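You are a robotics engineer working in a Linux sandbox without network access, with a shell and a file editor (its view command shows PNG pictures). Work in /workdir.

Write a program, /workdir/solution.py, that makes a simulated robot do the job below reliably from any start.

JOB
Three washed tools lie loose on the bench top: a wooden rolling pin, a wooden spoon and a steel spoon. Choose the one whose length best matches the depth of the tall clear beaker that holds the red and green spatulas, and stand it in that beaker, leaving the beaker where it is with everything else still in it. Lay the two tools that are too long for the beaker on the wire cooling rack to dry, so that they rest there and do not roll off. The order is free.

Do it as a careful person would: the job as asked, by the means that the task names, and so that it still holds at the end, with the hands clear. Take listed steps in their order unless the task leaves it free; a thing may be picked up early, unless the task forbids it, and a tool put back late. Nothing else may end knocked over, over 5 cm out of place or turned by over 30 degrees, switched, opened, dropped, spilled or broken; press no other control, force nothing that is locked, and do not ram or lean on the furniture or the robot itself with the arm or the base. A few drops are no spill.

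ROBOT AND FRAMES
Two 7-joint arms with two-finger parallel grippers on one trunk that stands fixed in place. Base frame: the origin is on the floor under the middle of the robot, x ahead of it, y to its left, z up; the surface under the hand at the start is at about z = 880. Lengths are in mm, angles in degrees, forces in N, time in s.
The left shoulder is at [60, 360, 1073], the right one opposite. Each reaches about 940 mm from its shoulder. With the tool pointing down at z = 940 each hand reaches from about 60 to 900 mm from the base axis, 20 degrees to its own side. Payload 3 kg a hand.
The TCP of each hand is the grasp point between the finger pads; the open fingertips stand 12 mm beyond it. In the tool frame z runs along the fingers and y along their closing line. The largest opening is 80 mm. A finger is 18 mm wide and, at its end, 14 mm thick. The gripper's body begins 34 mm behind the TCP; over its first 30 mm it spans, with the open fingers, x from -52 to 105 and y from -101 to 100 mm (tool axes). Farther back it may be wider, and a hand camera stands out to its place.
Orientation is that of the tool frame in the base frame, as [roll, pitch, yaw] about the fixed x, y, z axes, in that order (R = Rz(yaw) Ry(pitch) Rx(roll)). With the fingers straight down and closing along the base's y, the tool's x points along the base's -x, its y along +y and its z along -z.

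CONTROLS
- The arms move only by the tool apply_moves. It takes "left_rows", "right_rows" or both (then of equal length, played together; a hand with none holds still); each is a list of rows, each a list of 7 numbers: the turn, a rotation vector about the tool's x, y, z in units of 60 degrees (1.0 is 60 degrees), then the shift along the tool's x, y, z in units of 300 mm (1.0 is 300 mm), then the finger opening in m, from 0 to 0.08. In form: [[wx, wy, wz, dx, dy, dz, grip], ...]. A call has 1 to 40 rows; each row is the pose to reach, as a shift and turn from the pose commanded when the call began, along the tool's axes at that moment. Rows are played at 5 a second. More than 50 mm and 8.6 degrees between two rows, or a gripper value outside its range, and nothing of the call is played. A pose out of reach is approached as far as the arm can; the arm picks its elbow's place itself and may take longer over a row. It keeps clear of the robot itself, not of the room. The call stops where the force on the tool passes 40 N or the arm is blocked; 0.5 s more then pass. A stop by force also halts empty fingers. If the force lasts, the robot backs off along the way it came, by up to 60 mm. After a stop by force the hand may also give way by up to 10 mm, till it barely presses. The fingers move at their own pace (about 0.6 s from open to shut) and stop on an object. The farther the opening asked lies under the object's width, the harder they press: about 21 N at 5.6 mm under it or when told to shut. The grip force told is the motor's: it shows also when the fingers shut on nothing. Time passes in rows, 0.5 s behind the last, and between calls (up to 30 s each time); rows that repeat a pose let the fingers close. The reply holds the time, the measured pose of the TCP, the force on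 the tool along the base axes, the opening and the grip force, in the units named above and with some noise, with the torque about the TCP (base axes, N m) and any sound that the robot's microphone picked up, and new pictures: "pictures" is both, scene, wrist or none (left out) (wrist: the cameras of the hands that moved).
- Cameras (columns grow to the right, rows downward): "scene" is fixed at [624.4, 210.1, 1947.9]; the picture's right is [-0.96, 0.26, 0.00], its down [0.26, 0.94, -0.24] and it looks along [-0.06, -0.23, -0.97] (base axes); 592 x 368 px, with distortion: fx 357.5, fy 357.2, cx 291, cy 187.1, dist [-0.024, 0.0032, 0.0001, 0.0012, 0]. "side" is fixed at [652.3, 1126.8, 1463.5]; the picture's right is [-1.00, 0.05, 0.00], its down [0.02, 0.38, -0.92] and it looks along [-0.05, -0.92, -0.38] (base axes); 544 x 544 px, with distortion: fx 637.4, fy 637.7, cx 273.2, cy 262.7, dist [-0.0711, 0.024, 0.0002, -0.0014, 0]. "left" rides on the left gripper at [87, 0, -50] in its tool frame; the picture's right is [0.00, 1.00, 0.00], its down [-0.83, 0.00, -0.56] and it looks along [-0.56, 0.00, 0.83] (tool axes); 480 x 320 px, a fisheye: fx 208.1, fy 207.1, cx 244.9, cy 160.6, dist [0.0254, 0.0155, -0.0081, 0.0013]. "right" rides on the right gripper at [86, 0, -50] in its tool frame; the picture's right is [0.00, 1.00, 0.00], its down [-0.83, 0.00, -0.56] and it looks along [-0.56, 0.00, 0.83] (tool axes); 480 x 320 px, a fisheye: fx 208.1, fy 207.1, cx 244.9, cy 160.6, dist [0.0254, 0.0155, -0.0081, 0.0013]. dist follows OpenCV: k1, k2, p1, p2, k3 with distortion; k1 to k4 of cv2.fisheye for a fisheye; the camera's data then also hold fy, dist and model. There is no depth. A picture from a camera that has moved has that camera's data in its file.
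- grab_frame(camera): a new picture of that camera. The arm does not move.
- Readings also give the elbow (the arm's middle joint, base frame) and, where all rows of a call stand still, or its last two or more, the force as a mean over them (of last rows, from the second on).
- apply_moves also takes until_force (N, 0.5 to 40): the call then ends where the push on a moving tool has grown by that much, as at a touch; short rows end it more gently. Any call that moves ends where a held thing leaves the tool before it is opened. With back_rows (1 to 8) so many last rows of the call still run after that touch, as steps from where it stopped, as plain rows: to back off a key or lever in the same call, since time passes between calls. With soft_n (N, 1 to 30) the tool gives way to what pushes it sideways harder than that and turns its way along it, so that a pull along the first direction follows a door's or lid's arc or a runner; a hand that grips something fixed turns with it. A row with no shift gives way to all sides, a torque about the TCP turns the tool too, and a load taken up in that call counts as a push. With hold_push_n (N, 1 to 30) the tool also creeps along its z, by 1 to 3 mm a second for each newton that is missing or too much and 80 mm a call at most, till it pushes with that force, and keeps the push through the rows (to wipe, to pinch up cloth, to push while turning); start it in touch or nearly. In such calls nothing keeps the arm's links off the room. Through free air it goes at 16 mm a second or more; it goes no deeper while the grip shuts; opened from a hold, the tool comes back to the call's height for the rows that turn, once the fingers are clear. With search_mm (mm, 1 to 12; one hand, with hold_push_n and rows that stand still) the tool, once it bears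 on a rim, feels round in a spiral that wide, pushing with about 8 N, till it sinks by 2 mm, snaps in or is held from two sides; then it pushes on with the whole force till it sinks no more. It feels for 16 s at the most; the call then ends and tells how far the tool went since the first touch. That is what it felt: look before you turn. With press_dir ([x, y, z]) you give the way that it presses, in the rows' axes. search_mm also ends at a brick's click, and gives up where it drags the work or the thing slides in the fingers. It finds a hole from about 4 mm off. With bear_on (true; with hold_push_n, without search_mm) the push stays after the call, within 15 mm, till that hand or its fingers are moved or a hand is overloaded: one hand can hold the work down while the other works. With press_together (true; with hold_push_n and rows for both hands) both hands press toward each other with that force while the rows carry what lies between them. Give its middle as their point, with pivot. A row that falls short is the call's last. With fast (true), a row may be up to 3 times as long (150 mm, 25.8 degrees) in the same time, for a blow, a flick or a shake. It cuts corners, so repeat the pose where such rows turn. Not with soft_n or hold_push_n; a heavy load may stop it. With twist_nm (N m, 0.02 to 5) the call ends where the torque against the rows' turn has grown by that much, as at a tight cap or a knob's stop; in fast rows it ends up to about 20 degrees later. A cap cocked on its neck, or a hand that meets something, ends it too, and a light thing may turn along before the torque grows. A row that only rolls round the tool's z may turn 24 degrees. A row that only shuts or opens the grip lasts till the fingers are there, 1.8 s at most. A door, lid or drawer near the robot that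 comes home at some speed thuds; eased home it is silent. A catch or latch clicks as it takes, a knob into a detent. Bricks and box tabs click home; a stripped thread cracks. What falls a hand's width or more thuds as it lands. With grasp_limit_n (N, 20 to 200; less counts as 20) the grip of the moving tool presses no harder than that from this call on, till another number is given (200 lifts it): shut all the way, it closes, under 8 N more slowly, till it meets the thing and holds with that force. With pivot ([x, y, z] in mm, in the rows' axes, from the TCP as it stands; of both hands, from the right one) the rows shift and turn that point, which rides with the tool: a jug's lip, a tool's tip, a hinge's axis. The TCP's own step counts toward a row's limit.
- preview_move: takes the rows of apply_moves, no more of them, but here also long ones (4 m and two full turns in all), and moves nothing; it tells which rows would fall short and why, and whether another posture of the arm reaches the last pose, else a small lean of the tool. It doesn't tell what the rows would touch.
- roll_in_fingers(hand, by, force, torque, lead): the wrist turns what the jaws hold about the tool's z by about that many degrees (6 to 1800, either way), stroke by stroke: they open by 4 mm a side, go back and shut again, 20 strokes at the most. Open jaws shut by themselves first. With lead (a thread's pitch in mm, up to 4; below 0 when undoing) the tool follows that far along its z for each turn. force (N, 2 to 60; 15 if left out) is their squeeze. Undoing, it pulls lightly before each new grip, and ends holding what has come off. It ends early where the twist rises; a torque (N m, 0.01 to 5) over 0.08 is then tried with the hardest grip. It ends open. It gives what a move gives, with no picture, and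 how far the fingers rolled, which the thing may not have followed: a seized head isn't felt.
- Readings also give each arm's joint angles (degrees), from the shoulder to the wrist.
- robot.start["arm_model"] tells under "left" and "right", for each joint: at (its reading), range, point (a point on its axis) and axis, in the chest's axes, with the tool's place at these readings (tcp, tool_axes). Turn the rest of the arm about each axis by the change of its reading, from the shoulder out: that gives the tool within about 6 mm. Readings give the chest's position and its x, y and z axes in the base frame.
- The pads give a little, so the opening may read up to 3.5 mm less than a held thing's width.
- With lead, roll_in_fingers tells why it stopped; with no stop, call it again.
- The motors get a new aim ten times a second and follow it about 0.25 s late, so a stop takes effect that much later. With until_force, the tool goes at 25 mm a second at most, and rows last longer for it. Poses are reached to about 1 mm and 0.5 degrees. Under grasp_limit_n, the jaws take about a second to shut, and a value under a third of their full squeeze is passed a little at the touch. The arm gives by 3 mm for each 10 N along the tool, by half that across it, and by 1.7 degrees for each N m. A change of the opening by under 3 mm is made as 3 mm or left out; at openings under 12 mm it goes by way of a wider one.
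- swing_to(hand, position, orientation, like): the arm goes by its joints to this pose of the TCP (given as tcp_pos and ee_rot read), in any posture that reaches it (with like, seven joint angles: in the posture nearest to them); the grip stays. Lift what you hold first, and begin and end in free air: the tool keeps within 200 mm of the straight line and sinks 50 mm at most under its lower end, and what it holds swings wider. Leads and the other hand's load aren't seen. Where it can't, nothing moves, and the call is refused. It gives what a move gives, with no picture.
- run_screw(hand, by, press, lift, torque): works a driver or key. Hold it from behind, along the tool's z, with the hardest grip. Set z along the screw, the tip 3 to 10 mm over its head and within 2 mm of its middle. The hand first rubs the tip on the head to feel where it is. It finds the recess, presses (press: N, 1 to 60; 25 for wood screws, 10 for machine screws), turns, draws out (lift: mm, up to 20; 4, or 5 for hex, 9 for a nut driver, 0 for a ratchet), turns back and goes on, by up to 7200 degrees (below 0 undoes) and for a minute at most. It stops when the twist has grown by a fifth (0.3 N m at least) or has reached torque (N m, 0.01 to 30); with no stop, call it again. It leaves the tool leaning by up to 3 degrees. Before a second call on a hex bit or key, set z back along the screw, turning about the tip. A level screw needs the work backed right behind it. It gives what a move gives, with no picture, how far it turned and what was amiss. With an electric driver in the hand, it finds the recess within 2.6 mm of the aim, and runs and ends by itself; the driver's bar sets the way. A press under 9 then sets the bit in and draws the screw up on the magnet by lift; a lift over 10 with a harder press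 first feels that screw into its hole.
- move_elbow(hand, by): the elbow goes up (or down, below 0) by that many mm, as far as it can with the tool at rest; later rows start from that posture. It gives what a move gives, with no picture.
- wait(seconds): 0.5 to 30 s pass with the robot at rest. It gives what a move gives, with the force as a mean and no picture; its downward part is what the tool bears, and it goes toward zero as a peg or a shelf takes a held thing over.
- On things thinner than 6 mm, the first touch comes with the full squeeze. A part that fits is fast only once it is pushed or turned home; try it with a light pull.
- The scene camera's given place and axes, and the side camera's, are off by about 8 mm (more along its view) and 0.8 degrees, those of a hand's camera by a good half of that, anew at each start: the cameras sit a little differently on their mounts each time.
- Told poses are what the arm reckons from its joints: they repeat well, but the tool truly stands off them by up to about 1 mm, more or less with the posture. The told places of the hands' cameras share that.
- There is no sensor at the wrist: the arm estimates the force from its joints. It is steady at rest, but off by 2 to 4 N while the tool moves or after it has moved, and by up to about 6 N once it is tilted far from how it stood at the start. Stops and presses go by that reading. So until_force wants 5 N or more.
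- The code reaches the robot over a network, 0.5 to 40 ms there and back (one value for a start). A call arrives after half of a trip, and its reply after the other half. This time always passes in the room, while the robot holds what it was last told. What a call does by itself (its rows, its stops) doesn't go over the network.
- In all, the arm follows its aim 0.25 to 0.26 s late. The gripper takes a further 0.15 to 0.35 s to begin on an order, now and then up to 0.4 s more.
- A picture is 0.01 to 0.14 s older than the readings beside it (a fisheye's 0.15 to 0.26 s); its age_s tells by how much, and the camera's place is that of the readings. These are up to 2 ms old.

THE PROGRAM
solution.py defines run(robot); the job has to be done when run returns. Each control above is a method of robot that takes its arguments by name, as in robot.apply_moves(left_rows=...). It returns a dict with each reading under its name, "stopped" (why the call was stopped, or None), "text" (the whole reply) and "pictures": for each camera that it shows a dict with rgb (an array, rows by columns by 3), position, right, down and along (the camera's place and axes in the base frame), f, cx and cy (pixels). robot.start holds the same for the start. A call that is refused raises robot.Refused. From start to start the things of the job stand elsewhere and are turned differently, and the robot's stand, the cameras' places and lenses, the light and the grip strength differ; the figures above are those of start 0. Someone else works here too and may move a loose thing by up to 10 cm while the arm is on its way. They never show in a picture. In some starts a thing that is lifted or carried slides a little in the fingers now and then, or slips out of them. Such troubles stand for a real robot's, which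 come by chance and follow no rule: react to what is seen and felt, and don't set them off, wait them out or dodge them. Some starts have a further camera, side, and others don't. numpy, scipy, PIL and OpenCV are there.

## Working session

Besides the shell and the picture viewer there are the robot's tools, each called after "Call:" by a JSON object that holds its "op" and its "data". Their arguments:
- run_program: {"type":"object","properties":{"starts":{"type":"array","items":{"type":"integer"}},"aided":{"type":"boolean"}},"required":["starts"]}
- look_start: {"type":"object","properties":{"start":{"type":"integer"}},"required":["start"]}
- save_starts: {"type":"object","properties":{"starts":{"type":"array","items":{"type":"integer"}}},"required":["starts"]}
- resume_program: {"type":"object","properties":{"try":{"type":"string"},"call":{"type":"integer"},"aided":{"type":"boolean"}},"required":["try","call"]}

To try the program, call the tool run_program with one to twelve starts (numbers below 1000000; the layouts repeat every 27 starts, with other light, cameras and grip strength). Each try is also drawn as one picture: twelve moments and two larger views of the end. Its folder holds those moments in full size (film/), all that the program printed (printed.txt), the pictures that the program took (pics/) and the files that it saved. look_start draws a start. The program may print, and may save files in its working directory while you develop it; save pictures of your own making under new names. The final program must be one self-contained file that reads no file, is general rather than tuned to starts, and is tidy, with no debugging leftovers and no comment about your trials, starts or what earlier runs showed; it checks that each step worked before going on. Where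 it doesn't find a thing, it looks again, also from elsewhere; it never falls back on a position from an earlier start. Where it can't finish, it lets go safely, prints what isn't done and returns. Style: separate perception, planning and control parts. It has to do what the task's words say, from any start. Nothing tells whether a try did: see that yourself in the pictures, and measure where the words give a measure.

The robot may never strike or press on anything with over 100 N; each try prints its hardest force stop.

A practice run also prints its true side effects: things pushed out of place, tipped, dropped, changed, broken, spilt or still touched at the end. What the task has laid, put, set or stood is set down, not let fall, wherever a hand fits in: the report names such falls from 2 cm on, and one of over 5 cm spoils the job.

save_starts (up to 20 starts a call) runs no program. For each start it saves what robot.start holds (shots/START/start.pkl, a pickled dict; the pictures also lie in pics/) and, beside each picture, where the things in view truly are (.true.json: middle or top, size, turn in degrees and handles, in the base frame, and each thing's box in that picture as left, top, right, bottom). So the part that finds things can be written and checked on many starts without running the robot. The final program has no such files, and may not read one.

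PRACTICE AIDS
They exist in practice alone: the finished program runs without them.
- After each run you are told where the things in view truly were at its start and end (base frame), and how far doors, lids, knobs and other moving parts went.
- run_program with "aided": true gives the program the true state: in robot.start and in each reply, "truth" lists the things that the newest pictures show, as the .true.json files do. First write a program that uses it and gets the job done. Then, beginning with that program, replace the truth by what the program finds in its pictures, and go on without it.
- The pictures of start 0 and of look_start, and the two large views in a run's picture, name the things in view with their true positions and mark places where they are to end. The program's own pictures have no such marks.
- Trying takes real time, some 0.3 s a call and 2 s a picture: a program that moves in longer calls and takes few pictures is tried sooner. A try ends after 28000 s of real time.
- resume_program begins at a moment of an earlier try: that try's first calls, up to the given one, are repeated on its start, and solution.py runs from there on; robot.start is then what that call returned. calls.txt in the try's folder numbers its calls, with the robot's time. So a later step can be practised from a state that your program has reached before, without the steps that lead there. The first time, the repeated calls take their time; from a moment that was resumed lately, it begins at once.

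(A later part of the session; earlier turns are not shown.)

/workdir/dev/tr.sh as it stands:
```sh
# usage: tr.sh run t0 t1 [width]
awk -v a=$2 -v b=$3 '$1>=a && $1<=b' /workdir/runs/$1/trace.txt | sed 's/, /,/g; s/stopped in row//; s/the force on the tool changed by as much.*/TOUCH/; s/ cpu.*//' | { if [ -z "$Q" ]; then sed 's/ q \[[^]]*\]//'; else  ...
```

Call:
{"op": "run_program", "data": {"starts": [54,55,56,57,58,59,60,61,62,63,64,65], "aided": true}}

```text
start 54: the program ran to its end; ended at 286 s after 155 calls; force stops 0; side effects: none; picture: runs/020_start54/film.png
truly, at the start (base frame, mm): spoon middle [450.0, -45.0, 889.0], turned -90.0 degrees; beaker top [890.0, 253.0, 884.0], turned -90.0 degrees; rolling pin middle [492.0, -436.0, 908.0], turned -9.0 degrees; rack top [739.0, -159.0, 898.0], turned -20.0 degrees; wooden spoon middle [343.0, -118.0, 888.0], turned -98.0 degrees; raw croissant middle [476.0, 164.0, 907.0]; raw croissant middle [573.0, 271.0, 908.0]; raw croissant middle [410.0, 295.0, 909.0]; large baking tray middle [486.0, 289.0, 893.0], turned 1.0 degrees; stiff baking liner middle [486.0, 289.0, 882.0], turned 1.0 degrees; raw croissant middle [686.0, 148.0, 908.0]; cooling rack middle [739.0, -159.0, 889.0], turned -20.0 degrees; raw croissant middle [503.0, 410.0, 907.0]
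truly, at the end (base frame, mm): spoon middle [866.0, 252.0, 975.0], turned -29.0 degrees; beaker top [890.0, 253.0, 884.0], turned -90.0 degrees; rolling pin middle [742.0, -156.0, 926.0], turned -20.0 degrees; rack top [739.0, -160.0, 898.0], turned -20.0 degrees; wooden spoon middle [700.0, -243.0, 906.0], turned 159.0 degrees; cooling rack middle [739.0, -160.0, 889.0], turned -20.0 degrees; raw croissant middle [573.0, 271.0, 908.0]; raw croissant middle [503.0, 410.0, 907.0]; raw croissant middle [476.0, 164.0, 907.0]; large baking tray middle [486.0, 289.0, 893.0], turned 1.0 degrees; raw croissant middle [410.0, 295.0, 909.0]; stiff baking liner middle [486.0, 289.0, 882.0], turned 1.0 degrees; raw croissant middle [664.0, 414.0, 911.0]; raw croissant middle [686.0, 148.0, 908.0]; spatula middle [866.0, 285.0, 1008.0], turned -60.0 degrees
truly, parts that move: oven temperature dial turns from 0 (shut) to 260 (open) degrees: 0 at the start, 0 to 0 on the way, 0 at the end
time 286.2

start 55: the program ran to its end; ended at 329 s after 214 calls; force stops 0; side effects: none; picture: runs/020_start55/film.png
truly, at the start (base frame, mm): spoon middle [340.0, -125.0, 889.0], turned 91.0 degrees; beaker top [890.0, 203.0, 884.0], turned -90.0 degrees; rolling pin middle [415.0, -410.0, 908.0], turned 6.0 degrees; rack top [790.0, -220.0, 898.0], turned -90.0 degrees; wooden spoon middle [388.0, -288.0, 888.0], turned 177.0 degrees; raw croissant middle [476.0, 114.0, 907.0]; raw croissant middle [410.0, 245.0, 909.0]; large baking tray middle [486.0, 239.0, 893.0], turned 1.0 degrees; stiff baking liner middle [486.0, 239.0, 882.0], turned 1.0 degrees; raw croissant middle [573.0, 221.0, 908.0]; raw croissant middle [686.0, 98.0, 908.0]; raw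 croissant middle [291.0, 388.0, 908.0]; raw croissant middle [503.0, 360.0, 907.0]
truly, at the end (base frame, mm): spoon middle [866.0, 203.0, 975.0], turned -35.0 degrees; beaker top [890.0, 203.0, 884.0], turned -90.0 degrees; rolling pin middle [799.0, -220.0, 926.0], turned 90.0 degrees; rack top [790.0, -220.0, 898.0], turned -90.0 degrees; wooden spoon middle [700.0, -221.0, 906.0], turned -90.0 degrees; cooling rack middle [790.0, -220.0, 889.0], turned -90.0 degrees; raw croissant middle [573.0, 221.0, 908.0]; raw croissant middle [476.0, 114.0, 907.0]; raw croissant middle [503.0, 360.0, 907.0]; large baking tray middle [486.0, 239.0, 893.0], turned 1.0 degrees; raw croissant middle [410.0, 245.0, 909.0]; stiff baking liner middle [486.0, 239.0, 882.0], turned 1.0 degrees; raw croissant middle [664.0, 364.0, 911.0]; raw croissant middle [686.0, 98.0, 908.0]; spatula middle [866.0, 235.0, 1008.0], turned -59.0 degrees
truly, parts that move: oven temperature dial turns from 0 (shut) to 260 (open) degrees: 0 at the start, 0 to 0 on the way, 0 at the end
Setback: the steel spoon is not where it seemed to be
time 329.2

start 56: the program ran to its end; ended at 307 s after 205 calls; force stops 0; side effects: none; picture: runs/020_start56/film.png
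truly, at the start (base frame, mm): spoon middle [395.0, -13.0, 889.0], turned 14.0 degrees; beaker top [890.0, 303.0, 884.0], turned -90.0 degrees; rolling pin middle [455.0, -303.0, 908.0], turned -90.0 degrees; rack top [759.0, -143.0, 898.0], turned 107.0 degrees; wooden spoon middle [284.0, -257.0, 888.0], turned -129.0 degrees; raw croissant middle [476.0, 214.0, 907.0]; raw croissant middle [686.0, 198.0, 908.0]; raw croissant middle [573.0, 321.0, 908.0]; large baking tray middle [487.0, 339.0, 893.0], turned 1.0 degrees; stiff baking liner middle [487.0, 339.0, 882.0], turned 1.0 degrees; raw croissant middle [410.0, 344.0, 909.0]; spatula middle [866.0, 335.0, 1008.0], turned -60.0 degrees; raw croissant middle [503.0, 460.0, 907.0]; raw croissant middle [665.0, 464.0, 911.0]; spatula middle [911.0, 270.0, 1008.0], turned 122.0 degrees; tool beaker middle [890.0, 303.0, 966.0], turned -90.0 degrees
truly, at the end (base frame, mm): spoon middle [867.0, 283.0, 977.0], turned 33.0 degrees; beaker top [890.0, 303.0, 884.0], turned -90.0 degrees; rolling pin middle [769.0, -138.0, 926.0], turned -73.0 degrees; rack top [759.0, -143.0, 898.0], turned 107.0 degrees; wooden spoon middle [678.0, -171.0, 906.0], turned -74.0 degrees; cooling rack middle [759.0, -143.0, 889.0], turned 107.0 degrees; raw croissant middle [573.0, 321.0, 908.0]; raw croissant middle [476.0, 214.0, 907.0]; raw croissant middle [503.0, 460.0, 907.0]; large baking tray middle [487.0, 339.0, 893.0], turned 1.0 degrees; raw croissant middle [410.0, 344.0, 909.0]; stiff baking liner middle [487.0, 339.0, 882.0], turned 1.0 degrees; raw croissant middle [665.0, 464.0, 911.0]; raw croissant middle [686.0, 198.0, 908.0]; spatula middle [866.0, 335.0, 1008.0], turned -60.0 degrees
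truly, parts that move: oven temperature dial turns from 0 (shut) to 260 (open) degrees: 0 at the start, 0 to 0 on the way, 0 at the end
time 306.5

start 57: the program ran to its end; ended at 233 s after 145 calls; force stops 0; side effects: none; picture: runs/020_start57/film.png
truly, at the start (base frame, mm): spoon middle [450.0, 55.0, 889.0], turned -90.0 degrees; beaker top [890.0, 353.0, 884.0], turned -90.0 degrees; rolling pin middle [455.0, -253.0, 908.0], turned -90.0 degrees; rack top [754.0, -123.0, 898.0], turned -73.0 degrees; wooden spoon middle [400.0, -13.0, 888.0], turned -90.0 degrees; raw croissant middle [686.0, 248.0, 908.0]; raw croissant middle [573.0, 371.0, 908.0]; raw croissant middle [476.0, 264.0, 907.0]; cooling rack middle [754.0, -123.0, 889.0], turned -73.0 degrees; spatula middle [866.0, 385.0, 1008.0], turned -60.0 degrees; large baking tray middle [487.0, 389.0, 893.0], turned 1.0 degrees; stiff baking liner middle [487.0, 389.0, 882.0], turned 1.0 degrees; spatula middle [911.0, 320.0, 1008.0], turned 122.0 degrees; tool beaker middle [890.0, 353.0, 966.0], turned -90.0 degrees; raw croissant middle [665.0, 514.0, 911.0]; raw croissant middle [410.0, 394.0, 909.0]
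truly, at the end (base frame, mm): spoon middle [867.0, 353.0, 975.0], turned -33.0 degrees; beaker top [890.0, 353.0, 884.0], turned -90.0 degrees; rolling pin middle [763.0, -117.0, 926.0], turned -72.0 degrees; rack top [754.0, -123.0, 898.0], turned -73.0 degrees; wooden spoon middle [668.0, -148.0, 906.0], turned -72.0 degrees; cooling rack middle [754.0, -123.0, 889.0], turned -73.0 degrees; raw croissant middle [573.0, 371.0, 908.0]; raw croissant middle [476.0, 264.0, 907.0]; raw croissant middle [503.0, 510.0, 907.0]; large baking tray middle [487.0, 389.0, 893.0], turned 1.0 degrees; raw croissant middle [410.0, 394.0, 909.0]; stiff baking liner middle [487.0, 389.0, 882.0], turned 1.0 degrees; raw croissant middle [665.0, 514.0, 911.0]; raw croissant middle [686.0, 248.0, 908.0]; spatula middle [866.0, 385.0, 1008.0], turned -60.0 degrees
truly, parts that move: oven temperature dial turns from 0 (shut) to 260 (open) degrees: 0 at the start, 0 to 0 on the way, 0 at the end
time 233.0

start 58: the program ran to its end; ended at 278 s after 180 calls; force stops 0; side effects: none; picture: runs/020_start58/film.png
truly, at the start (base frame, mm): spoon middle [488.0, -36.0, 889.0], turned 112.0 degrees; beaker top [890.0, 353.0, 884.0], turned -90.0 degrees; rolling pin middle [474.0, -389.0, 908.0], turned -13.0 degrees; rack top [790.0, -70.0, 898.0], turned -90.0 degrees; wooden spoon middle [309.0, -11.0, 888.0], turned 112.0 degrees; raw croissant middle [476.0, 264.0, 907.0]; raw croissant middle [573.0, 371.0, 908.0]; raw croissant middle [686.0, 248.0, 908.0]; large baking tray middle [487.0, 389.0, 893.0], turned 1.0 degrees; stiff baking liner middle [487.0, 389.0, 882.0], turned 1.0 degrees; raw croissant middle [410.0, 394.0, 909.0];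 raw croissant middle [503.0, 510.0, 907.0]; cooling rack middle [790.0, -70.0, 889.0], turned -90.0 degrees; raw croissant middle [665.0, 514.0, 911.0]; spatula middle [866.0, 385.0, 1008.0], turned -60.0 degrees; mouldy bun middle [924.0, -401.0, 898.0]
truly, at the end (base frame, mm): spoon middle [867.0, 354.0, 975.0], turned -34.0 degrees; beaker top [890.0, 353.0, 884.0], turned -90.0 degrees; rolling pin middle [801.0, -69.0, 926.0], turned 90.0 degrees; rack top [790.0, -70.0, 898.0], turned -90.0 degrees; wooden spoon middle [703.0, -68.0, 906.0], turned 90.0 degrees; cooling rack middle [790.0, -70.0, 889.0], turned -90.0 degrees; raw croissant middle [573.0, 371.0, 908.0]; raw croissant middle [476.0, 264.0, 907.0]; raw croissant middle [503.0, 510.0, 907.0]; large baking tray middle [487.0, 389.0, 893.0], turned 1.0 degrees; raw croissant middle [410.0, 394.0, 909.0]; stiff baking liner middle [487.0, 389.0, 882.0], turned 1.0 degrees; raw croissant middle [665.0, 514.0, 911.0]; raw croissant middle [686.0, 248.0, 908.0]; spatula middle [866.0, 385.0, 1008.0], turned -60.0 degrees
truly, parts that move: oven temperature dial turns from 0 (shut) to 260 (open) degrees: 0 at the start, 0 to 0 on the way, 0 at the end
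Setback: the steel spoon is not where it seemed to be
time 278.4

start 59: the program ran to its end; ended at 381 s after 296 calls; force stops 0; side effects: none; picture: runs/020_start59/film.png
truly, at the start (base frame, mm): spoon middle [359.0, -226.0, 889.0], turned 6.0 degrees; beaker top [940.0, 253.0, 884.0], turned -90.0 degrees; rolling pin middle [577.0, -501.0, 908.0], turned -2.0 degrees; rack top [875.0, -223.0, 898.0], turned 98.0 degrees; wooden spoon middle [605.0, -233.0, 888.0], turned -91.0 degrees; raw croissant middle [526.0, 164.0, 907.0]; raw croissant middle [460.0, 295.0, 909.0]; large baking tray middle [536.0, 289.0, 893.0], turned 1.0 degrees; stiff baking liner middle [536.0, 289.0, 882.0], turned 1.0 degrees; raw croissant middle [623.0, 271.0, 908.0]; oven temperature dial middle [339.0, -755.0, 884.0], turned to 0.0 degrees (shut 0.0, open 260.0)
truly, at the end (base frame, mm): spoon middle [917.0, 233.0, 977.0], turned 36.0 degrees; beaker top [940.0, 253.0, 884.0], turned -90.0 degrees; rolling pin middle [889.0, -215.0, 926.0], turned 99.0 degrees; rack top [875.0, -223.0, 898.0], turned 98.0 degrees; wooden spoon middle [799.0, -230.0, 906.0], turned -81.0 degrees; raw croissant middle [623.0, 271.0, 908.0]; raw croissant middle [460.0, 295.0, 909.0]; raw croissant middle [526.0, 164.0, 907.0]; large baking tray middle [536.0, 289.0, 893.0], turned 1.0 degrees; raw croissant middle [553.0, 410.0, 907.0]; cooling rack middle [875.0, -223.0, 889.0], turned 98.0 degrees; stiff baking liner middle [536.0, 289.0, 882.0], turned 1.0 degrees; raw croissant middle [714.0, 414.0, 911.0]; raw croissant middle [736.0, 148.0, 908.0]
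truly, parts that move: oven temperature dial turns from 0 (shut) to 260 (open) degrees: 0 at the start, 0 to 0 on the way, 0 at the end
Setback: 252.3 carry the held thing left the tool
Setback: 290.8 carry the held thing left the tool
Setback: 326.1 carry the held thing left the tool
time 380.9

start 60: the program ran to its end; ended at 270 s after 172 calls; force stops 0; side effects: none; picture: runs/020_start60/film.png
truly, at the start (base frame, mm): spoon middle [562.0, -113.0, 889.0], turned -112.0 degrees; beaker top [890.0, 253.0, 884.0], turned -90.0 degrees; rolling pin middle [436.0, -392.0, 908.0], turned -18.0 degrees; rack top [790.0, -170.0, 898.0], turned -90.0 degrees; wooden spoon middle [297.0, -113.0, 888.0], turned -117.0 degrees; raw croissant middle [476.0, 164.0, 907.0]; raw croissant middle [410.0, 294.0, 909.0]; large baking tray middle [487.0, 289.0, 893.0], turned 1.0 degrees; stiff baking liner middle [487.0, 289.0, 882.0], turned 1.0 degrees; raw croissant middle [573.0, 271.0, 908.0]; raw croissant middle [686.0, 148.0, 908.0]
truly, at the end (base frame, mm): spoon middle [869.0, 232.0, 977.0], turned 41.0 degrees; beaker top [890.0, 253.0, 884.0], turned -90.0 degrees; rolling pin middle [800.0, -168.0, 926.0], turned 90.0 degrees; rack top [790.0, -170.0, 898.0], turned -90.0 degrees; wooden spoon middle [703.0, -170.0, 906.0], turned -90.0 degrees; cooling rack middle [790.0, -170.0, 889.0], turned -90.0 degrees; raw croissant middle [573.0, 271.0, 908.0]; raw croissant middle [476.0, 164.0, 907.0]; raw croissant middle [503.0, 410.0, 907.0]; large baking tray middle [487.0, 289.0, 893.0], turned 1.0 degrees; raw croissant middle [410.0, 294.0, 909.0]; stiff baking liner middle [487.0, 289.0, 882.0], turned 1.0 degrees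; raw croissant middle [665.0, 414.0, 911.0]; raw croissant middle [686.0, 148.0, 908.0]; spatula middle [866.0, 285.0, 1008.0], turned -60.0 degrees
truly, parts that move: oven temperature dial turns from 0 (shut) to 260 (open) degrees: 0 at the start, 0 to 0 on the way, 0 at the end
Setback: the steel spoon is not where it seemed to be
time 270.0

start 61: the program ran to its end; ended at 270 s after 177 calls; force stops 0; side effects: none; picture: runs/020_start61/film.png
truly, at the start (base frame, mm): spoon middle [450.0, -45.0, 889.0], turned -90.0 degrees; beaker top [890.0, 253.0, 884.0], turned -90.0 degrees; rolling pin middle [548.0, -395.0, 908.0], turned -98.0 degrees; rack top [846.0, -220.0, 898.0], turned -96.0 degrees; wooden spoon middle [336.0, -209.0, 888.0], turned 103.0 degrees; raw croissant middle [476.0, 164.0, 907.0]; raw croissant middle [410.0, 295.0, 909.0]; cooling rack middle [846.0, -220.0, 889.0], turned -96.0 degrees; large baking tray middle [486.0, 289.0, 893.0], turned 1.0 degrees; stiff baking liner middle [486.0, 289.0, 882.0], turned 1.0 degrees; raw croissant middle [573.0, 271.0, 908.0]; raw croissant middle [686.0, 148.0, 908.0]; mouldy bun middle [924.0, -501.0, 898.0]
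truly, at the end (base frame, mm): spoon middle [866.0, 252.0, 975.0], turned -28.0 degrees; beaker top [890.0, 253.0, 884.0], turned -90.0 degrees; rolling pin middle [859.0, -218.0, 926.0], turned -96.0 degrees; rack top [846.0, -220.0, 898.0], turned -96.0 degrees; wooden spoon middle [756.0, -207.0, 906.0], turned 84.0 degrees; raw croissant middle [573.0, 271.0, 908.0]; cooling rack middle [846.0, -220.0, 889.0], turned -96.0 degrees; raw croissant middle [476.0, 164.0, 907.0]; raw croissant middle [503.0, 410.0, 907.0]; large baking tray middle [486.0, 289.0, 893.0], turned 1.0 degrees; raw croissant middle [410.0, 295.0, 909.0]; stiff baking liner middle [486.0, 289.0, 882.0], turned 1.0 degrees; raw croissant middle [664.0, 414.0, 911.0]; raw croissant middle [686.0, 148.0, 908.0]; spatula middle [866.0, 285.0, 1008.0], turned -60.0 degrees
truly, parts that move: oven temperature dial turns from 0 (shut) to 260 (open) degrees: 0 at the start, 0 to 0 on the way, 0 at the end
Setback: the wooden spoon is not where it seemed to be
time 269.6

start 62: the program ran to its end; ended at 610 s after 1007 calls; force stops 0; side effects: rack was pushed out of place; picture: runs/020_start62/film.png
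truly, at the start (base frame, mm): spoon middle [600.0, -86.0, 889.0], turned -168.0 degrees; beaker top [940.0, 253.0, 884.0], turned -90.0 degrees; rolling pin middle [421.0, -417.0, 908.0], turned 24.0 degrees; rack top [840.0, -170.0, 898.0], turned -90.0 degrees; wooden spoon middle [450.0, -113.0, 888.0], turned -90.0 degrees; raw croissant middle [526.0, 164.0, 907.0]; raw croissant middle [623.0, 271.0, 908.0]; raw croissant middle [736.0, 148.0, 908.0]; raw croissant middle [460.0, 294.0, 909.0]; large baking tray middle [537.0, 289.0, 893.0], turned 1.0 degrees; stiff baking liner middle [537.0, 289.0, 882.0], turned 1.0 degrees; raw croissant middle [553.0, 410.0, 907.0]; raw croissant middle [715.0, 414.0, 911.0]
truly, at the end (base frame, mm): spoon middle [917.0, 254.0, 975.0], turned -40.0 degrees; beaker top [940.0, 253.0, 884.0], turned -90.0 degrees; rolling pin middle [862.0, -178.0, 926.0], turned 91.0 degrees; rack top [923.0, -128.0, 898.0], turned -90.0 degrees; wooden spoon middle [450.0, -113.0, 888.0], turned -90.0 degrees; raw croissant middle [623.0, 271.0, 908.0]; raw croissant middle [460.0, 295.0, 909.0]; raw croissant middle [526.0, 164.0, 907.0]; large baking tray middle [537.0, 289.0, 893.0], turned 1.0 degrees; raw croissant middle [553.0, 410.0, 907.0]; stiff baking liner middle [537.0, 289.0, 882.0], turned 1.0 degrees; raw croissant middle [715.0, 414.0, 911.0]; raw croissant middle [736.0, 148.0, 908.0]
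truly, parts that move: oven temperature dial turns from 0 (shut) to 260 (open) degrees: 0 at the start, 0 to 0 on the way, 0 at the end
Setback: 11.7 sight_beaker the left hand fell short
Setback: 12.6 withdraw_left the left hand fell short
Setback: the steel spoon is not where it seemed to be
Setback: 213.1 carry the held thing left the tool
Setback: no grasp on the wooden spoon is in reach
Setback: no grasp on the wooden spoon is in reach
Setback: no grasp on the wooden spoon is in reach
Setback: no grasp on the wooden spoon is in reach
Setback: no grasp on the wooden spoon is in reach
Setback: no grasp on the wooden spoon is in reach
Setback: no grasp on the wooden spoon is in reach
Setback: a tool is nowhere in view
Not done: the wooden spoon is not known to be in its place.
time 609.6

start 63: the program ran to its end; ended at 995 s after 439 calls; force stops 0; side effects: dessert spoon was dropped, not set down; picture: runs/020_start63/film.png
truly, at the start (base frame, mm): spoon middle [574.0, -130.0, 889.0], turned -166.0 degrees; beaker top [940.0, 203.0, 884.0], turned -90.0 degrees; rolling pin middle [543.0, -559.0, 908.0], turned -174.0 degrees; rack top [840.0, -220.0, 898.0], turned -90.0 degrees; wooden spoon middle [404.0, -159.0, 888.0], turned 80.0 degrees; raw croissant middle [526.0, 114.0, 907.0]; raw croissant middle [623.0, 221.0, 908.0]; raw croissant middle [736.0, 98.0, 908.0]; raw croissant middle [460.0, 244.0, 909.0]; large baking tray middle [537.0, 239.0, 893.0], turned 1.0 degrees; stiff baking liner middle [537.0, 239.0, 882.0], turned 1.0 degrees; raw croissant middle [553.0, 360.0, 907.0]; raw croissant middle [715.0, 364.0, 911.0]; spatula middle [916.0, 235.0, 1008.0], turned -60.0 degrees
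truly, at the end (base frame, mm): spoon middle [643.0, 188.0, 893.0], turned -169.0 degrees; beaker top [940.0, 203.0, 884.0], turned -90.0 degrees; rolling pin middle [845.0, -220.0, 926.0], turned -90.0 degrees; rack top [840.0, -220.0, 898.0], turned -90.0 degrees; wooden spoon middle [748.0, -197.0, 906.0], turned 90.0 degrees; raw croissant middle [623.0, 220.0, 908.0]; raw croissant middle [460.0, 244.0, 909.0]; raw croissant middle [526.0, 114.0, 907.0]; large baking tray middle [537.0, 239.0, 893.0], turned 1.0 degrees; raw croissant middle [553.0, 360.0, 907.0]; stiff baking liner middle [537.0, 239.0, 882.0], turned 1.0 degrees; raw croissant middle [715.0, 364.0, 911.0]; raw croissant middle [736.0, 98.0, 908.0]
truly, parts that move: oven temperature dial turns from 0 (shut) to 260 (open) degrees: 0 at the start, 0 to 0 on the way, 0 at the end
Setback: 84.1 lower_into_beaker the left hand fell short
Setback: the steel spoon is not where it seemed to be
Setback: the steel spoon is not where it seemed to be
Setback: a tool is nowhere in view
Setback: no grasp on the steel spoon is in reach
Setback: the steel spoon is not where it seemed to be
Setback: no grasp on the steel spoon is in reach
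Setback: the steel spoon is not where it seemed to be
Setback: no grasp on the steel spoon is in reach
Not done: the steel spoon is not known to be in its place.
time 995.0

start 64: the program ran to its end; ended at 300 s after 196 calls; force stops 0; side effects: none; picture: runs/020_start64/film.png
truly, at the start (base frame, mm): spoon middle [400.0, -50.0, 889.0], turned 161.0 degrees; beaker top [890.0, 253.0, 884.0], turned -90.0 degrees; rolling pin middle [455.0, -353.0, 908.0], turned -90.0 degrees; rack top [758.0, -204.0, 898.0], turned 161.0 degrees; wooden spoon middle [235.0, -178.0, 888.0], turned -84.0 degrees; raw croissant middle [686.0, 148.0, 908.0]; raw croissant middle [476.0, 164.0, 907.0]; raw croissant middle [573.0, 271.0, 908.0]; spatula middle [911.0, 220.0, 1008.0], turned 122.0 degrees; spatula middle [866.0, 285.0, 1008.0], turned -60.0 degrees; tool beaker middle [890.0, 253.0, 966.0], turned -90.0 degrees; large baking tray middle [487.0, 289.0, 893.0], turned 1.0 degrees; stiff baking liner middle [487.0, 289.0, 882.0], turned 1.0 degrees; cooling rack middle [758.0, -204.0, 889.0], turned 161.0 degrees; bowl scraper middle [891.0, 252.0, 938.0], turned 32.0 degrees; raw croissant middle [410.0, 294.0, 909.0]
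truly, at the end (base frame, mm): spoon middle [869.0, 233.0, 977.0], turned 37.0 degrees; beaker top [890.0, 253.0, 884.0], turned -90.0 degrees; rolling pin middle [761.0, -194.0, 926.0], turned 161.0 degrees; rack top [758.0, -204.0, 898.0], turned 161.0 degrees; wooden spoon middle [729.0, -277.0, 906.0], turned 161.0 degrees; cooling rack middle [758.0, -204.0, 889.0], turned 161.0 degrees; raw croissant middle [573.0, 271.0, 908.0]; raw croissant middle [503.0, 410.0, 907.0]; raw croissant middle [476.0, 164.0, 907.0]; large baking tray middle [487.0, 289.0, 893.0], turned 1.0 degrees; raw croissant middle [410.0, 294.0, 909.0]; stiff baking liner middle [487.0, 289.0, 882.0], turned 1.0 degrees; raw croissant middle [665.0, 414.0, 911.0]; raw croissant middle [686.0, 148.0, 908.0]; spatula middle [866.0, 285.0, 1008.0], turned -60.0 degrees
time 300.4

start 65: the program ran to its end; ended at 276 s after 177 calls; force stops 0; side effects: none; picture: runs/020_start65/film.png
truly, at the start (base frame, mm): spoon middle [569.0, -182.0, 889.0], turned -94.0 degrees; beaker top [890.0, 303.0, 884.0], turned -90.0 degrees; rolling pin middle [485.0, -311.0, 908.0], turned 92.0 degrees; rack top [782.0, -164.0, 898.0], turned 95.0 degrees; wooden spoon middle [264.0, -257.0, 888.0], turned 68.0 degrees; raw croissant middle [686.0, 198.0, 908.0]; raw croissant middle [476.0, 214.0, 907.0]; raw croissant middle [573.0, 321.0, 908.0]; spatula middle [866.0, 335.0, 1008.0], turned -60.0 degrees; large baking tray middle [486.0, 339.0, 893.0], turned 1.0 degrees; spatula middle [911.0, 270.0, 1008.0], turned 122.0 degrees; stiff baking liner middle [486.0, 339.0, 882.0], turned 1.0 degrees; tool beaker middle [890.0, 303.0, 966.0], turned -90.0 degrees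; raw croissant middle [410.0, 345.0, 909.0]; bowl scraper middle [891.0, 302.0, 938.0], turned 32.0 degrees; cooling rack middle [782.0, -164.0, 889.0], turned 95.0 degrees
truly, at the end (base frame, mm): spoon middle [868.0, 283.0, 977.0], turned 32.0 degrees; beaker top [890.0, 303.0, 884.0], turned -90.0 degrees; rolling pin middle [791.0, -158.0, 926.0], turned 96.0 degrees; rack top [782.0, -164.0, 898.0], turned 95.0 degrees; wooden spoon middle [693.0, -166.0, 906.0], turned 95.0 degrees; cooling rack middle [782.0, -164.0, 889.0], turned 95.0 degrees; raw croissant middle [573.0, 321.0, 908.0]; raw croissant middle [503.0, 460.0, 907.0]; raw croissant middle [476.0, 214.0, 907.0]; large baking tray middle [486.0, 339.0, 893.0], turned 1.0 degrees; raw croissant middle [410.0, 345.0, 909.0]; stiff baking liner middle [486.0, 339.0, 882.0], turned 1.0 degrees; raw croissant middle [664.0, 464.0, 911.0]; raw croissant middle [686.0, 198.0, 908.0]; spatula middle [866.0, 335.0, 1008.0], turned -59.0 degrees
truly, parts that move: oven temperature dial turns from 0 (shut) to 260 (open) degrees: 0 at the start, 0 to 0 on the way, 0 at the end
time 275.7
```

```bash
cd /workdir; Q=1 sh dev/tr.sh 020_start63 0 130 210 | grep -v " X "
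```

```text
2.5 M look_round l [560,360,1270] 0 10 0 e [-1,0,0] q [10,-17,-8,110,-3,77,2] F [3,0,2] w 79.9 
2.5 L 0 l look_round
4.3 M look_round l [560,480,1270] 0 10 0 e [1,0,0] q [5,-14,-17,107,-2,77,-12] F [1,-1,1] w 79.9 
4.3 L 1 l look_round
4.3 E trays edge 18
6.5 M sight_beaker l [560,228,1270] 0 10 0 e [0,-1,-1] q [14,-13,2,107,-3,77,16] F [1,-3,-2] w 79.9 
6.5 L 2 l sight_beaker
6.5 E spot_beaker [938,199,1052] az 36 s 0.59
8.7 M sight_beaker l [769,188,1202] 4 45 0 e [0,1,0] q [13,11,1,101,-29,27,39] F [2,-3,1] w 79.9 
8.7 L 3 l sight_beaker
10.4 M sight_beaker l [825,117,1217] 36 42 0 e [0,-1,0] q [27,38,-4,52,-36,70,67] F [2,-1,-1] w 79.9 
10.4 L 4 l sight_beaker
10.4 E measure_beaker True [942.4,201.9,1050.8] r 54.7 az 36.4 s 0.70 err [2.4,-1.1]
11.8 M find_beaker l [842,128,1101] 36 55 0 e [0,0,1] q [32,38,-12,73,-53,51,89] F [1,-3,-1] w 79.9 
11.8 L 5 l find_beaker
13.4 M find_beaker l [825,178,1096] 11 57 0 e [0,0,0] q [24,27,-14,94,-65,17,83] F [0,-3,-2] w 79.9 
13.4 L 6 l find_beaker
15.1 M find_beaker l [830,119,1216] 36 42 0 e [-1,-1,-1] q [27,40,-5,50,-35,71,67] F [1,-1,2] w 79.9 
15.1 E measure_beaker True [938.4,200.5,1053.4] r 53.4 az 35.2 s 0.63 err [-1.6,-2.5]
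17.5 M go_home l [560,228,1270] 0 10 0 e [0,0,0] q [17,-14,-1,107,-3,76,16] F [1,-3,1] w 79.9 
19.4 M go_home r [335,-272,1260] 0 -4 0 e [0,0,-1] q [2,-45,9,129,7,99,9] F [0,0,0] w 79.9 
19.4 L 7 l overlook
19.4 L 8 r overlook
22.4 M overlook r [680,-272,1230] 0 2 0 e [0,-1,0] q [0,12,10,80,-2,86,10] F [2,0,0] w 79.9 
22.4 L 9 r overlook
22.4 E rack True [837,-220,880] yaw 90 p 0 s 0.34 err [0.1,-2.9,-0.4]
22.4 E tools False rol [542,-557,880] yaw 6 p 0 s 0.80 err [0.6,-2.1,0.3] | woo [402,-159,880] yaw 79 p 0 s 0.93 err [-0.5,1.6,-0.7] | ste [573,-130,880] yaw 195 p 0 s 0.55 err [1.0,0.1,1.0]
39.4 M overlook r [520,-282,1170] 0 -8 0 e [0,-1,0] q [-1,-12,9,116,3,84,7] F [1,0,1] w 79.9 
39.4 L 10 r overlook
39.4 E rack True [838,-220,880] yaw 90 p 0 s 0.34 err [-0.1,-2.5,-0.4]
39.4 E tools True rol [542,-557,880] yaw 6 p 0 s 0.80 err [0.6,-2.1,0.3] | woo [402,-159,880] yaw 79 p 0 s 0.93 err [-0.5,1.6,-0.7] | ste [575,-130,880] yaw 195 p 0 s 0.58 err [-1.2,0.5,1.0]
48.7 M inspect r [570,-132,1014] 15 -12 0 e [-1,0,-1] q [7,12,17,110,-2,70,10] F [2,0,0] w 34.0 
48.7 L 11 r inspect
48.7 E track ste moved 1.9 [573,-130,880] yaw 194 p 0 s 0.74 err [1.5,-0.2,-0.1]
50.4 M aim r [567,-131,936] 14 0 0 e [0,0,1] q [8,12,16,125,-5,44,14] F [0,0,3] w 34.0 
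50.4 L 12 r aim
50.4 E track ste moved 0.6 [572,-131,880] yaw 194 p 0 s 0.70 err [2.4,0.1,-0.4]
51.6 M pick r [567,-132,928] 14 0 0 e [-1,0,-1] q [8,13,16,125,-5,42,14] F [1,-2,2] w 34.0 
53.5 M pick r [567,-132,900] 14 0 0 e [1,0,0] q [9,16,15,126,-7,38,16] F [1,-1,2] w 34.0 
55.0 M pick r [567,-132,894] 14 0 0 e [-1,0,0] q [9,17,16,126,-7,38,15] F [2,-1,2] w 34.0 
56.7 G r 0.0 w 6.3
58.6 M hand_over r [567,-132,970] 14 0 0 e [0,0,0] q [8,9,16,123,-4,48,13] F [2,0,0] w 6.3 
61.5 M hand_over r [520,-222,1060] 90 0 0 e [0,0,0] q [5,-11,12,132,2,58,-75] F [1,0,1] w 6.3 
64.3 S r [520,-222,1080] [-7,2,-2,137,83,96,-140] w 6.3
65.2 M hand_over r [520,-222,1080] 90 90 0 e [0,0,0] q [-7,3,-2,137,82,97,-140] F [3,0,1] w 6.3 
68.3 M hand_over l [418,-212,1271] 0 52 0 e [-1,0,2] q [32,11,41,90,-60,72,87] F [-1,-2,1] w 44.0 
69.6 M hand_over l [477,-212,1195] 0 52 0 e [1,0,-1] q [31,17,37,94,-66,64,92] F [1,-1,1] w 44.0 
69.6 L 13 l hand_over
69.6 E upright top [0.0,12.0,94.0] tip [0.0,-17.7,-95.0] facing -1 s 0.61
71.9 M hand_over l [520,-209,1155] 0 52 0 e [0,-1,0] q [30,22,34,92,-70,60,93] F [1,-3,1] w 44.0 
73.8 G l 0.0 w 3.0
75.9 G r 30.0 w 30.3
77.4 M hand_over r [520,-262,1080] 90 90 0 e [1,-3,0] q [-10,4,-5,135,79,100,-140] F [2,1,2] w 30.3 
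78.7 M hand_over r [520,-332,1140] 90 90 0 e [0,0,0] q [-15,1,-10,130,74,108,-133] F [2,0,0] w 30.3 
82.0 M stand_in_beaker l [824,120,1218] 35 42 0 e [0,0,1] q [14,38,20,54,-52,73,71] F [4,-1,0] w 2.6 
82.0 L 14 l stand_in_beaker
82.0 E beaker_in_place True [938.4,200.5,1053.4] r 53.4 az 35.2 s 0.63 err [-1.6,-2.5]
84.1 M lower_into_beaker l [908,167,1251] 35 63 0 e [-18,-8,-1] q [20,53,7,29,-57,68,66] F [2,-2,-1] w 2.6 the left hand fell short
88.4 M withdraw_right r [450,-362,1220] 0 -10 0 e [0,-1,1] q [-48,-31,36,119,15,97,-17] F [1,0,1] w 30.3 
89.3 M lay_from_left l [891,159,1251] 35 59 0 e [0,0,0] q [20,53,7,30,-57,68,66] F [3,-2,0] w 2.6 
91.6 M withdraw_left l [849,129,1292] 35 59 0 e [0,-1,0] q [22,42,7,42,-58,70,70] F [2,-4,-1] w 2.6 
94.3 M withdraw_left l [560,228,1270] 0 10 0 e [0,0,1] q [4,-14,10,107,0,77,14] F [1,-1,1] w 2.6 
96.8 M look_into_beaker l [824,120,1218] 35 42 0 e [0,-1,-3] q [20,38,9,54,-44,71,69] F [0,-1,1] w 79.5 
98.1 M look_into_beaker l [842,128,1101] 36 55 0 e [0,1,0] q [21,38,4,72,-63,56,91] F [1,0,0] w 79.5 
98.1 L 15 l look_into_beaker
98.1 E newcomer False -0.01
99.7 M look_into_beaker l [825,178,1096] 11 57 0 e [-1,0,0] q [12,26,2,93,-75,22,87] F [1,-2,1] w 79.5 
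99.7 L 16 l look_into_beaker
99.7 E newcomer False 0.01
101.3 M look_into_beaker l [824,120,1218] 35 42 0 e [0,0,-1] q [20,38,9,53,-44,72,69] F [1,-3,0] w 79.5 
103.6 M go_home l [560,228,1270] 0 10 0 e [0,0,0] q [3,-14,11,107,0,77,14] F [1,-3,1] w 79.5 
104.7 S l [560,228,1270] [16,-13,0,107,-3,77,16] w 79.5
106.2 M go_home r [335,-272,1260] 0 -4 0 e [0,0,0] q [-38,-56,29,127,23,107,-14] F [1,0,1] w 79.9 
108.1 S r [335,-272,1260] [2,-45,9,129,7,99,9] w 79.9
108.1 L 17 l overlook
108.1 L 18 r overlook
110.8 M overlook r [680,-272,1230] 0 2 0 e [0,1,-1] q [0,12,10,80,-2,86,10] F [1,0,0] w 79.9 
110.8 L 19 r overlook
110.8 E rack True [837,-221,880] yaw 90 p 0 s 0.34 err [0.6,-2.7,-0.1]
110.8 E tools False rol [542,-558,880] yaw 7 p 0 s 0.80 err [0.6,-0.9,0.6] | woo [403,-159,880] yaw 80 p 0 s 0.93 err [-0.2,0.8,-0.4] | ste [772,-589,880] yaw 172 p 0 s 0.49 err [21.8,787.6,-19.1]
125.3 M overlook r [520,-282,1170] 0 -8 0 e [0,-1,0] q [-1,-12,9,116,3,84,7] F [2,0,4] w 79.9 
125.3 L 20 r overlook
125.3 E rack True [837,-221,880] yaw 90 p 0 s 0.34 err [1.2,-2.7,-0.0]
125.3 E tools False rol [542,-558,880] yaw 7 p 0 s 0.80 err [0.6,-0.9,0.6] | woo [403,-159,880] yaw 80 p 0 s 0.93 err [-0.2,0.8,-0.4] | ste [772,-589,880] yaw 172 p 0 s 0.49 err [21.8,787.6,-19.1]
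```

```bash
cd /workdir; Q=1 sh dev/tr.sh 020_start62 0 24 210 | grep -v " X "; sh dev/tr.sh 020_start62 160 320 190 | grep -v " X " | grep -v " L "
```

```text
2.5 M look_round l [560,360,1270] 0 10 0 e [0,0,0] q [12,-17,-10,110,-3,77,3] F [0,2,0] w 80.0 
2.5 L 0 l look_round
4.5 M look_round l [560,480,1270] 0 10 0 e [0,0,0] q [8,-15,-19,107,-3,77,-11] F [0,1,-2] w 80.0 
4.5 L 1 l look_round
4.5 E trays edge 66
6.4 M sight_beaker l [560,276,1270] 0 10 0 e [0,-1,0] q [14,-15,-3,109,-3,77,11] F [0,3,-2] w 80.0 
6.4 L 2 l sight_beaker
6.4 E spot_beaker [935,249,1052] az 36 s 0.47
8.2 M sight_beaker l [560,396,1270] 0 10 0 e [-1,1,0] q [12,-17,-14,110,-4,77,-1] F [0,1,-2] w 80.0 
8.2 L 3 l sight_beaker
8.2 E spot_beaker [935,250,1052] az -68 s 0.75
11.7 M sight_beaker l [963,418,1202] -100 45 0 e [-137,-8,21] q [-10,49,-8,29,39,95,-74] F [1,2,-1] w 80.0 the left hand fell short
12.6 M withdraw_left l [812,440,1283] -66 33 0 e [9,-26,-52] q [-11,49,-7,26,38,96,-74] F [2,2,-1] w 80.0 the left hand fell short
13.9 M withdraw_right r [450,-314,1220] 0 -10 0 e [0,-1,0] q [3,-23,2,119,2,94,5] F [-1,0,0] w 80.0 
17.0 M sight_beaker l [560,276,1270] 0 10 0 e [-1,0,1] q [11,-15,-1,109,-2,76,11] F [2,3,0] w 80.0 
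17.0 L 4 l sight_beaker
17.0 E spot_beaker [935,248,1052] az 33 s 0.50
18.6 M sight_beaker l [560,396,1270] 0 10 0 e [1,0,0] q [6,-16,-9,109,-2,77,-3] F [1,2,-1] w 80.0 
18.6 L 5 l sight_beaker
18.6 E spot_beaker [934,252,1052] az 34 s 0.75
21.0 M sight_beaker l [764,246,1202] 2 45 0 e [1,0,0] q [11,8,-2,106,-21,23,28] F [0,3,0] w 80.0 
21.0 L 6 l sight_beaker
22.7 M sight_beaker l [818,174,1217] 34 42 0 e [0,1,0] q [24,29,-6,69,-35,61,66] F [-1,3,0] w 80.0 
22.7 L 7 l sight_beaker
22.7 E measure_beaker True [940.0,251.2,1051.7] r 54.3 az 36.5 s 0.71 err [-0.0,-1.8]
161.0 M look_into_beaker l [822,227,1097] 11 57 0 e [0,0,0] F [-1,2,0] w 80.0 
161.0 E newcomer True 0.44
162.6 M look_into_beaker l [824,170,1219] 35 42 0 e [0,-1,0] F [1,3,-1] w 80.0 
165.0 M go_home l [560,276,1270] 0 10 0 e [0,0,-1] F [1,1,-2] w 80.0 
166.6 S l [560,276,1270] [16,-15,-5,109,-3,77,12] w 80.0
168.1 M go_home r [335,-224,1260] 0 -4 0 e [0,1,0] F [-2,-1,1] w 79.6 
170.0 S r [335,-224,1260] [8,-42,11,127,8,98,17] w 79.6
172.6 M overlook r [680,-224,1230] 0 2 0 e [0,-1,-1] F [0,0,-1] w 79.6 
172.6 E rack True [838,-172,880] yaw 90 p 0 s 0.30 err [1.9,-2.2,0.2]
172.6 E tools True rol [421,-418,880] yaw 24 p 0 s 0.84 err [-0.7,-0.9,-0.1] | woo [447,-113,880] yaw 271 p 0 s 0.91 err [0.5,-2.8,0.8]
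187.2 M inspect r [384,-434,1056] 24 -12 0 e [1,0,-1] F [-1,1,1] w 79.6 
187.2 E track rol moved 1.2 [419,-418,880] yaw 24 p 0 s 0.85 err [-2.5,-0.0,0.2]
189.1 M aim r [373,-439,986] 24 -6 0 e [0,-1,0] F [-2,0,1] w 79.6 
189.1 E track rol moved 1.0 [420,-418,880] yaw 24 p 0 s 0.57 err [-1.7,-0.6,-0.2]
193.1 M pick r [419,-419,978] 24 0 0 e [0,0,-1] F [-2,-1,2] w 79.6 
196.4 M pick r [419,-419,912] 24 0 0 e [1,0,1] F [0,-1,1] w 79.6 
197.9 M pick r [419,-419,906] 24 0 0 e [0,0,0] F [-2,-1,1] w 79.6 
199.6 G r 0.0 w 55.2
201.2 M carry r [419,-419,912] 24 0 0 e [0,0,-2] F [0,0,-5] w 55.2 
203.3 M carry r [486,-368,912] 24 0 0 e [0,1,2] F [-2,-1,-4] w 55.2 
204.2 M carry r [486,-368,918] 24 0 0 e [0,-1,0] F [-2,-1,-5] w 55.2 
205.3 M carry r [497,-359,918] 24 0 0 e [0,0,-1] F [-2,-2,-4] w 55.2 
206.2 M carry r [497,-359,922] 24 0 0 e [1,0,1] F [-1,0,-6] w 55.2 
207.7 M carry r [530,-334,922] 24 0 0 e [0,0,0] F [-1,-1,-4] w 55.2 
209.9 M carry r [557,-320,923] 29 0 -1 e [0,0,1] F [-1,1,-2] w 55.2 
211.0 M carry r [557,-320,938] 29 0 -1 e [0,0,-1] F [0,1,-5] w 55.2 
213.1 M carry r [850,-172,938] 90 0 -14 e [-230,-116,11] F [-4,0,16] w 0.0  6 (right hand): the held thing left the tool; the commanded pose is now the measured one
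215.2 M withdraw_right r [616,-285,1019] 42 1 -4 e [0,0,-8] F [-1,0,0] w 0.0 
216.3 M withdraw_right r [616,-285,1080] 42 1 -4 e [0,0,0] F [-2,0,0] w 0.0 
218.4 M withdraw_right r [450,-314,1220] 0 -10 0 e [0,-1,0] F [-1,0,2] w 0.0 
219.3 M go_home l [560,276,1270] 0 10 0 e [0,0,0] F [1,2,1] w 80.0 
220.8 M go_home r [335,-224,1260] 0 -4 0 e [0,0,0] F [-1,0,0] w 79.6 
223.4 M overlook r [680,-224,1230] 0 2 0 e [0,1,1] F [-1,-1,1] w 79.6 
223.4 E rack True [845,-169,880] yaw 92 p 0 s 0.28 err [-0.1,-2.7,-0.5]
223.4 E tools True rol [599,-307,881] yaw 37 p 1 s 0.83 err [-2.6,-0.4,-0.0] | woo [447,-113,880] yaw 271 p 0 s 0.91 err [0.2,-3.4,0.9]
233.1 M inspect r [567,-331,1057] 37 -12 0 e [1,0,0] F [0,0,1] w 79.6 
233.1 E track rol moved 0.3 [600,-307,881] yaw 37 p 1 s 0.84 err [-2.1,-0.5,0.2]
235.2 M aim r [559,-337,986] 37 -6 0 e [-1,0,0] F [0,1,1] w 79.6 
235.2 E track rol moved 1.6 [600,-307,881] yaw 37 p 1 s 0.58 err [-2.1,-1.5,-0.3]
238.3 M pick r [600,-308,978] 37 1 0 e [0,0,0] F [-1,-1,0] w 79.6 
241.6 M pick r [600,-308,913] 37 1 0 e [0,-1,1] F [-2,0,2] w 79.6 
243.3 M pick r [600,-308,907] 37 1 0 e [0,1,0] F [-2,0,1] w 79.6 
245.0 G r 0.0 w 55.2
246.7 M carry r [600,-308,938] 37 0 0 e [0,0,-1] F [-1,-1,-5] w 55.2 
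252.9 M carry r [857,-169,938] 92 0 -14 e [1,-1,7] F [-6,-4,16] w 52.4 
254.2 M set_down r [857,-169,930] 92 0 -14 e [1,0,18] F [0,-3,2] w 51.6  3 (right hand): TOUCH
255.1 M set_down r [858,-169,948] 91 0 -14 e [0,0,0] F [0,-3,4] w 51.2 
257.4 G r 68.0 w 68.0
259.7 M withdraw_right r [841,-169,1016] 91 0 -14 e [0,0,-3] F [0,-2,-1] w 68.0 
260.8 M withdraw_right r [841,-169,1080] 91 0 -14 e [-1,0,1] F [-1,0,0] w 68.0 
264.7 M withdraw_right r [450,-314,1220] 0 -10 0 e [0,1,0] F [0,0,1] w 68.0 
265.6 M go_home l [560,276,1270] 0 10 0 e [0,0,0] F [0,0,-1] w 80.0 
267.1 M go_home r [335,-224,1260] 0 -4 0 e [-1,-1,0] F [-1,-1,0] w 80.0 
269.8 M overlook r [680,-224,1230] 0 2 0 e [1,1,0] F [0,-1,0] w 80.0 
269.8 E rack True [916,-128,880] yaw 90 p 0 s 0.20 err [0.4,-7.4,-0.4]
269.8 E tools True rol [859,-179,898] yaw 91 p 0 s 0.70 err [-1.1,3.3,0.4] | woo [446,-113,880] yaw 271 p 0 s 0.91 err [-0.1,-3.9,0.5]
280.7 M withdraw_right r [450,-314,1220] 0 -10 0 e [0,1,0] F [-1,0,1] w 80.0 
281.6 M go_home l [560,276,1270] 0 10 0 e [0,0,0] F [1,0,0] w 80.0 
283.1 M go_home r [335,-224,1260] 0 -4 0 e [-1,0,1] F [-1,-1,0] w 80.0 
285.8 M overlook r [680,-224,1230] 0 2 0 e [0,0,0] F [0,-1,0] w 80.0 
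285.8 E rack True [914,-130,880] yaw 90 p 0 s 0.22 err [1.8,-8.5,0.1]
285.8 E tools True rol [859,-179,898] yaw 91 p 0 s 0.69 err [-1.2,3.5,0.4] | woo [446,-112,880] yaw 270 p 0 s 0.83 err [-1.5,-4.0,0.4]
295.2 M withdraw_right r [450,-314,1220] 0 -10 0 e [0,1,0] F [-1,0,2] w 80.0 
296.2 M go_home l [560,276,1270] 0 10 0 e [0,0,0] F [1,2,-2] w 80.0 
297.7 M go_home r [335,-224,1260] 0 -4 0 e [0,1,0] F [-2,-1,-1] w 80.0 
300.4 M overlook r [680,-224,1230] 0 2 0 e [1,0,0] F [-1,0,1] w 80.0 
300.4 E rack True [915,-130,880] yaw 90 p 0 s 0.20 err [2.0,-8.5,-0.4]
300.4 E tools True rol [859,-180,898] yaw 91 p 0 s 0.69 err [-1.9,3.4,0.4] | woo [447,-112,880] yaw 271 p 0 s 0.75 err [-0.9,-3.5,0.7]
310.4 M withdraw_right r [450,-314,1220] 0 -10 0 e [0,0,0] F [0,0,0] w 80.0 
311.3 M go_home l [560,276,1270] 0 10 0 e [0,0,0] F [0,1,-2] w 80.0 
312.8 M go_home r [335,-224,1260] 0 -4 0 e [0,0,1] F [-2,-1,1] w 80.0 
313.9 S r [335,-224,1260] [8,-42,10,127,8,98,17] w 80.0
316.6 M overlook r [680,-224,1230] 0 2 0 e [0,0,1] F [-1,-1,0] w 80.0 
316.6 E rack True [910,-125,880] yaw 93 p 0 s 0.21 err [-2.8,-13.3,2.5]
316.6 E tools True rol [859,-179,898] yaw 91 p 0 s 0.71 err [-0.8,3.2,0.4] | woo [447,-114,880] yaw 271 p 0 s 0.67 err [0.6,-3.2,0.6]
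```

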